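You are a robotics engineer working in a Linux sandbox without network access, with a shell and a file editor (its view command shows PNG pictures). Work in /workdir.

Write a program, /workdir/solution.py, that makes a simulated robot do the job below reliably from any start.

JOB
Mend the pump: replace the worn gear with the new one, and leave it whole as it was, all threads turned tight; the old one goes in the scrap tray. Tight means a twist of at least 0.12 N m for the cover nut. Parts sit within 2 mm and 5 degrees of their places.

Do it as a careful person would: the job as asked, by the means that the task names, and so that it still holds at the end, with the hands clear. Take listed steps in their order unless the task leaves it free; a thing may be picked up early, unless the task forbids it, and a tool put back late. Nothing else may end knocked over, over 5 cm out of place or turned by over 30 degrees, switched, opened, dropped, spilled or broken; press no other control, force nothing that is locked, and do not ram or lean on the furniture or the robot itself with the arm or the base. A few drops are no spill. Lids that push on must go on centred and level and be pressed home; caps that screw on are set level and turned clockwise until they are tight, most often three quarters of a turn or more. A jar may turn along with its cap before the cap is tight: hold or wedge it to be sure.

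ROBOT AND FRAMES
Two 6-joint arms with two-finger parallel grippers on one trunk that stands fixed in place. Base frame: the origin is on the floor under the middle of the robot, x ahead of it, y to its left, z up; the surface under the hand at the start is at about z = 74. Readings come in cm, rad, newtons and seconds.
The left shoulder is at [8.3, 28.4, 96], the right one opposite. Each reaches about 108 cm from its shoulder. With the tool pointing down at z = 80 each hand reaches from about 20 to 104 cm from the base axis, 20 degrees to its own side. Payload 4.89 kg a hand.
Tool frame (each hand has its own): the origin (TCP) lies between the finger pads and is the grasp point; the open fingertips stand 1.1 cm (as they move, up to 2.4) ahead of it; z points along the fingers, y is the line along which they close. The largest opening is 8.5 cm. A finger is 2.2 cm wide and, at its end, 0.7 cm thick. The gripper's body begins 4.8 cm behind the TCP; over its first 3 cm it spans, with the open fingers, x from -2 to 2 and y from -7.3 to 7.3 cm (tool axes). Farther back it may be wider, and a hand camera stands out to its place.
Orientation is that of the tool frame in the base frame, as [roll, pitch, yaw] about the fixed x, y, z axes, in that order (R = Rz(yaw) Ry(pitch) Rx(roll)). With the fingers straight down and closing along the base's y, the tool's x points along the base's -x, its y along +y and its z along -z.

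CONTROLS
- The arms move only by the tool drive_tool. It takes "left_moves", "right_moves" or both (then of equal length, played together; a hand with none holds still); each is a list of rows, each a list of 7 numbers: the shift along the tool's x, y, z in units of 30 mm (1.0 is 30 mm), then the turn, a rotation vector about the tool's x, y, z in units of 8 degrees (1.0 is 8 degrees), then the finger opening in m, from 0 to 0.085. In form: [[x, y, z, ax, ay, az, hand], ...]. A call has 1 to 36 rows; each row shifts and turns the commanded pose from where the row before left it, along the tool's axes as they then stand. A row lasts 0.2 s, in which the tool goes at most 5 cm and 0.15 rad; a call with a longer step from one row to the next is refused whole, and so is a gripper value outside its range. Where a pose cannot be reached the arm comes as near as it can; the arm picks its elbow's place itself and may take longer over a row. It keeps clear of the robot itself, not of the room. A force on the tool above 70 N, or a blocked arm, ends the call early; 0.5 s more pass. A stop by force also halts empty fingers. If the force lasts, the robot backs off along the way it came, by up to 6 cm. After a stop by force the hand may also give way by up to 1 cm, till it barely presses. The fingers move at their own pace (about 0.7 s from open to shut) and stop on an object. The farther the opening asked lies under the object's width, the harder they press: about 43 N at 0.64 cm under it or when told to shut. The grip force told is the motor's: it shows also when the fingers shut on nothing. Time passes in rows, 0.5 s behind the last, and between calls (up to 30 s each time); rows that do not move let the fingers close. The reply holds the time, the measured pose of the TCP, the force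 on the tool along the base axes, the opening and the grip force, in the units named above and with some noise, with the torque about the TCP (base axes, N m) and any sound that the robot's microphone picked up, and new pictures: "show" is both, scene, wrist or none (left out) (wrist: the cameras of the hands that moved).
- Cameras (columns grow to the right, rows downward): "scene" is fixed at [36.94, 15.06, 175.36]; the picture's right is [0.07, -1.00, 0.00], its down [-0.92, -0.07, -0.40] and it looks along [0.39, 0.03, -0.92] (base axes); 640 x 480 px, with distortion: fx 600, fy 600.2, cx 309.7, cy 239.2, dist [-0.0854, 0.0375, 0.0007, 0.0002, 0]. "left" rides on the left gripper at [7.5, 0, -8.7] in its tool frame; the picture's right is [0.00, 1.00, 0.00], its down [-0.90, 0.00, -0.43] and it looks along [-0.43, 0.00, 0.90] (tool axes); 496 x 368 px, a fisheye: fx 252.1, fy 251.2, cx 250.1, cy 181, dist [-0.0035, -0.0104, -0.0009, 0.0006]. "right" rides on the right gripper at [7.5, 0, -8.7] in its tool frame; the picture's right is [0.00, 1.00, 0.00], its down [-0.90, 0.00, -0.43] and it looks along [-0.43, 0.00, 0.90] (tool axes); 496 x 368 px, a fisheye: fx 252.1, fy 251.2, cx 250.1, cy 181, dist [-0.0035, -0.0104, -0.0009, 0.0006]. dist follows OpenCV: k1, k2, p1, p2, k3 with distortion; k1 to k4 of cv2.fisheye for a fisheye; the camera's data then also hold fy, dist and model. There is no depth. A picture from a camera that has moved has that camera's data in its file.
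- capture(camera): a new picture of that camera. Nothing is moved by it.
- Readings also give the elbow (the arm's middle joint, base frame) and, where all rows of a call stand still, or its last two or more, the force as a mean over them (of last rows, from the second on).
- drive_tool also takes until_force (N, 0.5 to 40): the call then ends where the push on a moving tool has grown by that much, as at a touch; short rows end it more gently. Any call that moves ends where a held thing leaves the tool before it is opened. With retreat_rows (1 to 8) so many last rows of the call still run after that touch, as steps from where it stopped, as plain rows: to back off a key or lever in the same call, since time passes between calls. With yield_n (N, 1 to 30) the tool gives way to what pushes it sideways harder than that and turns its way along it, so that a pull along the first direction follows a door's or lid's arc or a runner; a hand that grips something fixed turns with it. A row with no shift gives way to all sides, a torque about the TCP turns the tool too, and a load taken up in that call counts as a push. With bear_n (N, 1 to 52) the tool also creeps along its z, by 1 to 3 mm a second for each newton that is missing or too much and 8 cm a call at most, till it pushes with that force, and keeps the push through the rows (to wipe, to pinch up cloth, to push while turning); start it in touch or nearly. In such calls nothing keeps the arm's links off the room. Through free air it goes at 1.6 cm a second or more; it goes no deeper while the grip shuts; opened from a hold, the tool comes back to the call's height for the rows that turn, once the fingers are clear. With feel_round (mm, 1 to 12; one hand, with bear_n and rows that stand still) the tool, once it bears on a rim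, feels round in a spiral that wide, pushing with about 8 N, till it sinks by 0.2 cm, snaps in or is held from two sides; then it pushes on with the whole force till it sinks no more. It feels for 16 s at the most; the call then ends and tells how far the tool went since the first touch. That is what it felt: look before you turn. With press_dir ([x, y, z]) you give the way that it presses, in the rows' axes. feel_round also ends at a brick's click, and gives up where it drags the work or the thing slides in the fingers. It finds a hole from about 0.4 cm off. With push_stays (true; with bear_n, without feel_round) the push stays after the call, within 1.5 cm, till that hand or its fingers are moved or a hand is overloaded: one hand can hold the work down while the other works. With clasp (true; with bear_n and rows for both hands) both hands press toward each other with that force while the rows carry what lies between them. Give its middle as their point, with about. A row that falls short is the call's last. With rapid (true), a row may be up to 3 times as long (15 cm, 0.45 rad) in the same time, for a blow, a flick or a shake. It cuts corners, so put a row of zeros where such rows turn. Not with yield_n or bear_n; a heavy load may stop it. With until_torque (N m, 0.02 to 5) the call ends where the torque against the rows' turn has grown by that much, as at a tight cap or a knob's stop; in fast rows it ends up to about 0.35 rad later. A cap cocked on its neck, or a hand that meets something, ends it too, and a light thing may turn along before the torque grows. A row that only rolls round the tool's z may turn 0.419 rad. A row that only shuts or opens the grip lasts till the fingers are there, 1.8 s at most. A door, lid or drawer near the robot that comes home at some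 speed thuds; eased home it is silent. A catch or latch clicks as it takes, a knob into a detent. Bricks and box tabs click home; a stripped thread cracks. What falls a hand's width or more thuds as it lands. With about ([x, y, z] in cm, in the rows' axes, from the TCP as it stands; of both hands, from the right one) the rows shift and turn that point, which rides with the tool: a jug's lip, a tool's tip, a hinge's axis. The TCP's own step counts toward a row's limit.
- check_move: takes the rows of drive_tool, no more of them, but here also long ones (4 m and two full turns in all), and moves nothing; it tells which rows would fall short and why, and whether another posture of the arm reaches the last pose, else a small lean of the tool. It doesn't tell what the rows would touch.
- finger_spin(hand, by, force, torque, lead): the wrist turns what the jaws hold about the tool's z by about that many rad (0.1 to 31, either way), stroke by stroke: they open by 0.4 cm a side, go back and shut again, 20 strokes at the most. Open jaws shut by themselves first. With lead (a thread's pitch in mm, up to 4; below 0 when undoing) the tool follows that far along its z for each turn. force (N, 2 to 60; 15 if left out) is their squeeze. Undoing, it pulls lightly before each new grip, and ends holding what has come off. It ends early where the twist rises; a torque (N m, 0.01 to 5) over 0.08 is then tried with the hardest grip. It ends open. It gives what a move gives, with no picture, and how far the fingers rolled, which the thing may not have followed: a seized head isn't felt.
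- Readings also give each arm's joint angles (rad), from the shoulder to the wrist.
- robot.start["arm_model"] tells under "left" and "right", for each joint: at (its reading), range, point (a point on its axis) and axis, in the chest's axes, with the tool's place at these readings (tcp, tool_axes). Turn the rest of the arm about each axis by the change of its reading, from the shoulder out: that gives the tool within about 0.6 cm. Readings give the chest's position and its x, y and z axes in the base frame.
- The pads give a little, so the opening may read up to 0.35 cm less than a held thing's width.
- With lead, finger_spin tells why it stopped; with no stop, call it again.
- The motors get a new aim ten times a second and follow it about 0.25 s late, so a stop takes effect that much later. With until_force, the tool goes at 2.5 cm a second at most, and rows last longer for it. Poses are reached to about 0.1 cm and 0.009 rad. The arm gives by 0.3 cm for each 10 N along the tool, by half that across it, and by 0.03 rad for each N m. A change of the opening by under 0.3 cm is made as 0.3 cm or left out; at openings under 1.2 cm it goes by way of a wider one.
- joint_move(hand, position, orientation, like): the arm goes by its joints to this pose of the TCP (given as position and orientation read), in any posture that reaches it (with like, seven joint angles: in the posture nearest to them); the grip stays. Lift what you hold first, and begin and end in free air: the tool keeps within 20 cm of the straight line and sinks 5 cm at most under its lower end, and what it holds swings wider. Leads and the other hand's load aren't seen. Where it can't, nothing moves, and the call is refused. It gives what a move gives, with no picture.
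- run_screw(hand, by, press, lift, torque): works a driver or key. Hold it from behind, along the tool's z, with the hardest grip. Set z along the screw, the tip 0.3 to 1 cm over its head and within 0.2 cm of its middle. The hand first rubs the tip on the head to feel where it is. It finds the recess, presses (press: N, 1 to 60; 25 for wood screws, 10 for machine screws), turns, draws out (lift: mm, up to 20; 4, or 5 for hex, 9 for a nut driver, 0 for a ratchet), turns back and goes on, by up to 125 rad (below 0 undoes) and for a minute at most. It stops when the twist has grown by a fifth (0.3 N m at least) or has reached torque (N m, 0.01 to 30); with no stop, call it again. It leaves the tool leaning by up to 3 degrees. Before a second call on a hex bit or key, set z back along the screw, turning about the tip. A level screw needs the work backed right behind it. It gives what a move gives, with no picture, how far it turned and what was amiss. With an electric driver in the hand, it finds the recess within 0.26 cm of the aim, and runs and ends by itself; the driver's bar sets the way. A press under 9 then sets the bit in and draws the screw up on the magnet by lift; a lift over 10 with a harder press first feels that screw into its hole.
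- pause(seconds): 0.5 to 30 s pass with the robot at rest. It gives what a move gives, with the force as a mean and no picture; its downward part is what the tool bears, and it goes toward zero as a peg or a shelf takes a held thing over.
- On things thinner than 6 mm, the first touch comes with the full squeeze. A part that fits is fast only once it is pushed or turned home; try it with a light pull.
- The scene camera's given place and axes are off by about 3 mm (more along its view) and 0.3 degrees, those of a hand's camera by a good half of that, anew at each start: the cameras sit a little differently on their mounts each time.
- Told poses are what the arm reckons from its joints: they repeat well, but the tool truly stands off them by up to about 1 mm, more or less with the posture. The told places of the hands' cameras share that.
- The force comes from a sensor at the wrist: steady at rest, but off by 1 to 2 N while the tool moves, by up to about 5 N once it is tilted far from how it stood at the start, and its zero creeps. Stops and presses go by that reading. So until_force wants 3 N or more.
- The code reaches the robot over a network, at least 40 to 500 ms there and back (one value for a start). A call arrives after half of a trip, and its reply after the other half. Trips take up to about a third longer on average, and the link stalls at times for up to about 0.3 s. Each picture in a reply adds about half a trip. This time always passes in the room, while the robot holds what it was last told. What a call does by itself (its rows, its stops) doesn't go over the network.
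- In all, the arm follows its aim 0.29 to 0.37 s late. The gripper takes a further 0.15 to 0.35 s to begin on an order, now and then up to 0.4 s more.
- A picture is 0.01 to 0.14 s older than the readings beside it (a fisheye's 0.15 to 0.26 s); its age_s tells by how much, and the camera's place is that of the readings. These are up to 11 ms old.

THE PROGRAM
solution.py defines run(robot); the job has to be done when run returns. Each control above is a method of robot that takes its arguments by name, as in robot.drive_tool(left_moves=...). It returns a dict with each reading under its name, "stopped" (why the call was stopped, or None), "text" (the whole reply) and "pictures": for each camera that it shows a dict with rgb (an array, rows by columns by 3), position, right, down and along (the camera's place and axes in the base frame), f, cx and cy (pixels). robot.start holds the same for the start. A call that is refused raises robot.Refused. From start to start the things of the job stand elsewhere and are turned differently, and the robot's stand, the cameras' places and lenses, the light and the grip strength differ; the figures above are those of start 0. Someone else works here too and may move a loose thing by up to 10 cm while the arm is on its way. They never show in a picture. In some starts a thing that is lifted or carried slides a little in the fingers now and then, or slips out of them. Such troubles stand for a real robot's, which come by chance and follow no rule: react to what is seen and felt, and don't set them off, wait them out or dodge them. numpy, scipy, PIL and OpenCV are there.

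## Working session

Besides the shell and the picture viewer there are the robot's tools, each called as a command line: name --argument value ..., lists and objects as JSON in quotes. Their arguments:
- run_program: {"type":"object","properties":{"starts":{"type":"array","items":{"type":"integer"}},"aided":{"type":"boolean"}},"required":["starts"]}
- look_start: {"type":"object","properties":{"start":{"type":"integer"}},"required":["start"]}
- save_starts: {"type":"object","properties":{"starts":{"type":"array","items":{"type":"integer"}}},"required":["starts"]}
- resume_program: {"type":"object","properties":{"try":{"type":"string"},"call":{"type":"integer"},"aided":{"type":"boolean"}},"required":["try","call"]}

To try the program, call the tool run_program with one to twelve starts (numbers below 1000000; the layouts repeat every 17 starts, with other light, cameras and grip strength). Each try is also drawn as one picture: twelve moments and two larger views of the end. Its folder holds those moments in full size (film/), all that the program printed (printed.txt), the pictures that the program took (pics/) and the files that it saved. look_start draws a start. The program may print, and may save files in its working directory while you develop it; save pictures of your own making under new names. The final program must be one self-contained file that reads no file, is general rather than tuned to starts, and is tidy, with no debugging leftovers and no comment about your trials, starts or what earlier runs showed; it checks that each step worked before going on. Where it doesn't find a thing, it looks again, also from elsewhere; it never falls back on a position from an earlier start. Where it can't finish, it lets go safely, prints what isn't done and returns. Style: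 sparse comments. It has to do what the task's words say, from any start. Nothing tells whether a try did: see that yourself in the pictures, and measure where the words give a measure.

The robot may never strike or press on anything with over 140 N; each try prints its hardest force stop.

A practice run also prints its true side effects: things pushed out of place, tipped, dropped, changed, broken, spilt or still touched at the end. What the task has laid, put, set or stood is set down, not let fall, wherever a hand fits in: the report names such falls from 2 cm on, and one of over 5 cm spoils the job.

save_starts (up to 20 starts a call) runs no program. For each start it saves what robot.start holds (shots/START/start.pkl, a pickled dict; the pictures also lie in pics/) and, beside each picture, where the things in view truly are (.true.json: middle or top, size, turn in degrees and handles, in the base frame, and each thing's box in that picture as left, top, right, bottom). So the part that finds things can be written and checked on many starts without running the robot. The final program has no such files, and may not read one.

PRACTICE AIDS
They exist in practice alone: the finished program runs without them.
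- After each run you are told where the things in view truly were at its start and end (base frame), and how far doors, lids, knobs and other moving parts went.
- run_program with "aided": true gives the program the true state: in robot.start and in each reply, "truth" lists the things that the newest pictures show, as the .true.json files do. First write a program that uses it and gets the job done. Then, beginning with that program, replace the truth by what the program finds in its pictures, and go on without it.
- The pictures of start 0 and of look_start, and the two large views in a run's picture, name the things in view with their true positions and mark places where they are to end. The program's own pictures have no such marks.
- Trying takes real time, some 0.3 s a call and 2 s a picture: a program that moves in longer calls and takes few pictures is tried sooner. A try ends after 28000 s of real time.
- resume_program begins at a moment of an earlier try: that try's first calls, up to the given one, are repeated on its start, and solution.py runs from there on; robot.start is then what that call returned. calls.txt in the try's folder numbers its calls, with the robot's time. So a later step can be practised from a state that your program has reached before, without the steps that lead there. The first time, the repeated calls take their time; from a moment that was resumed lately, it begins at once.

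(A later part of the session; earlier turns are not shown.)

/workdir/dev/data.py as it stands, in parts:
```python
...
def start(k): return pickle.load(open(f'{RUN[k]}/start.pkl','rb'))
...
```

View /workdir/runs/046_start2010/film.png

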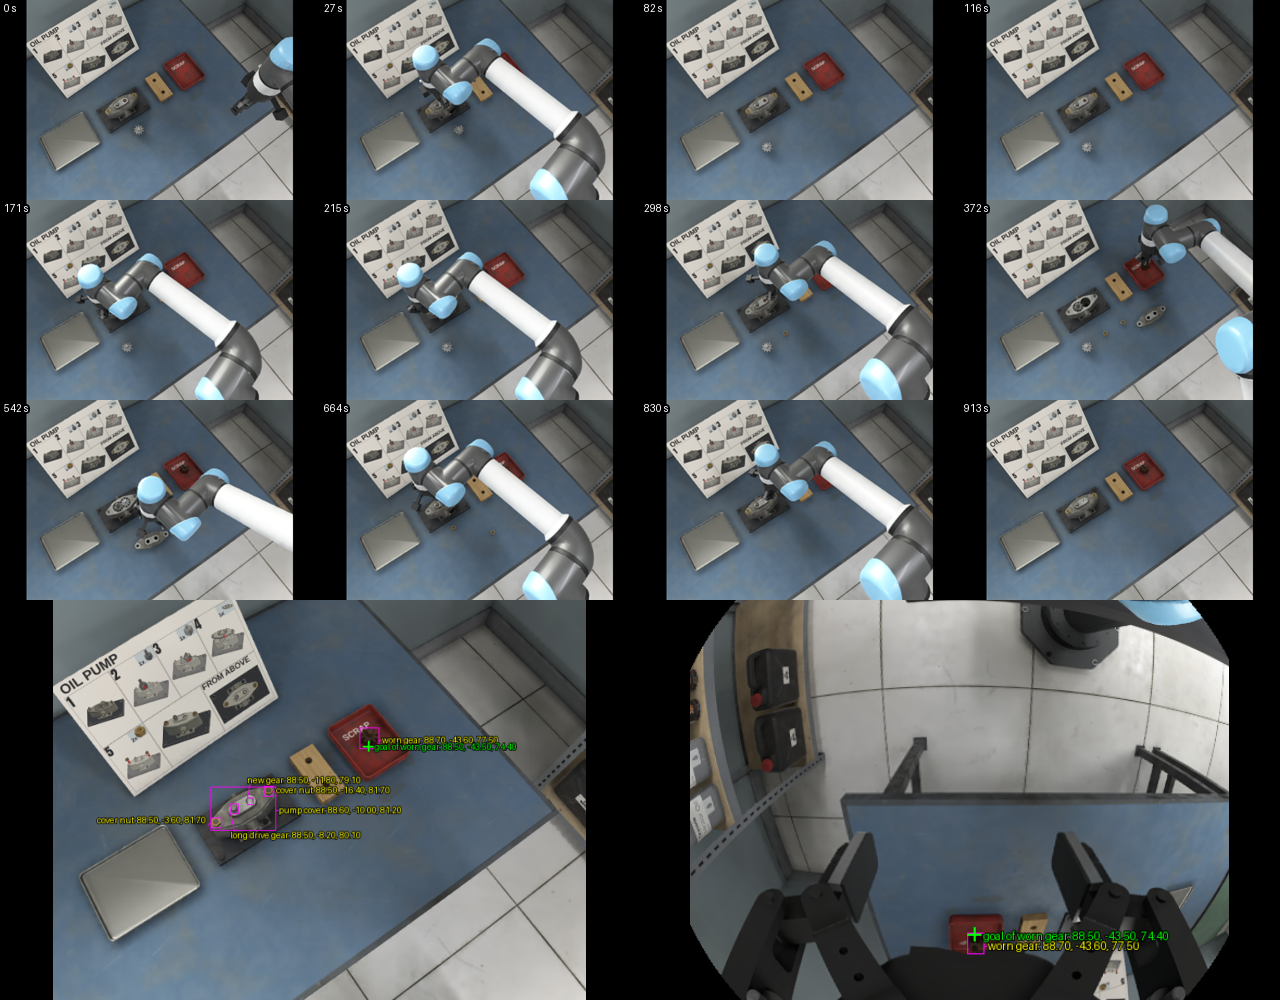

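```bash
cd /workdir && for r in runs/0[0-3]*; do n=$(basename $r); [ -f $r/solution.py ] || continue; a=$(grep -c "truth" $r/solution.py); res=$(grep -c "robot.start.setdefault" $r/solution.py); echo "${n%%_*} truthrefs=$a resumed=$res last=$(tail -1 $r/printed.txt | cut -c1-45)"; done | sort | uniq -c | awk '$3=="truthrefs=0" && $4=="resumed=0"' | cut -c1-120
```

```text
      8 018 truthrefs=0 resumed=0 last=The pump is mended.
      4 022 truthrefs=0 resumed=0 last=The pump is mended.
      2 023 truthrefs=0 resumed=0 last=The pump is mended.
      6 031 truthrefs=0 resumed=0 last=The pump is mended.
      7 032 truthrefs=0 resumed=0 last=The pump is mended.
      1 034 truthrefs=0 resumed=0 last=every row is in reach
      9 035 truthrefs=0 resumed=0 last=The pump is mended.
      3 036 truthrefs=0 resumed=0 last=The pump is mended.
      1 037 truthrefs=0 resumed=0 last=Could not fit the new gear yet: the new gear 
     11 037 truthrefs=0 resumed=0 last=The pump is mended.
     12 039 truthrefs=0 resumed=0 last=The pump is mended.
```

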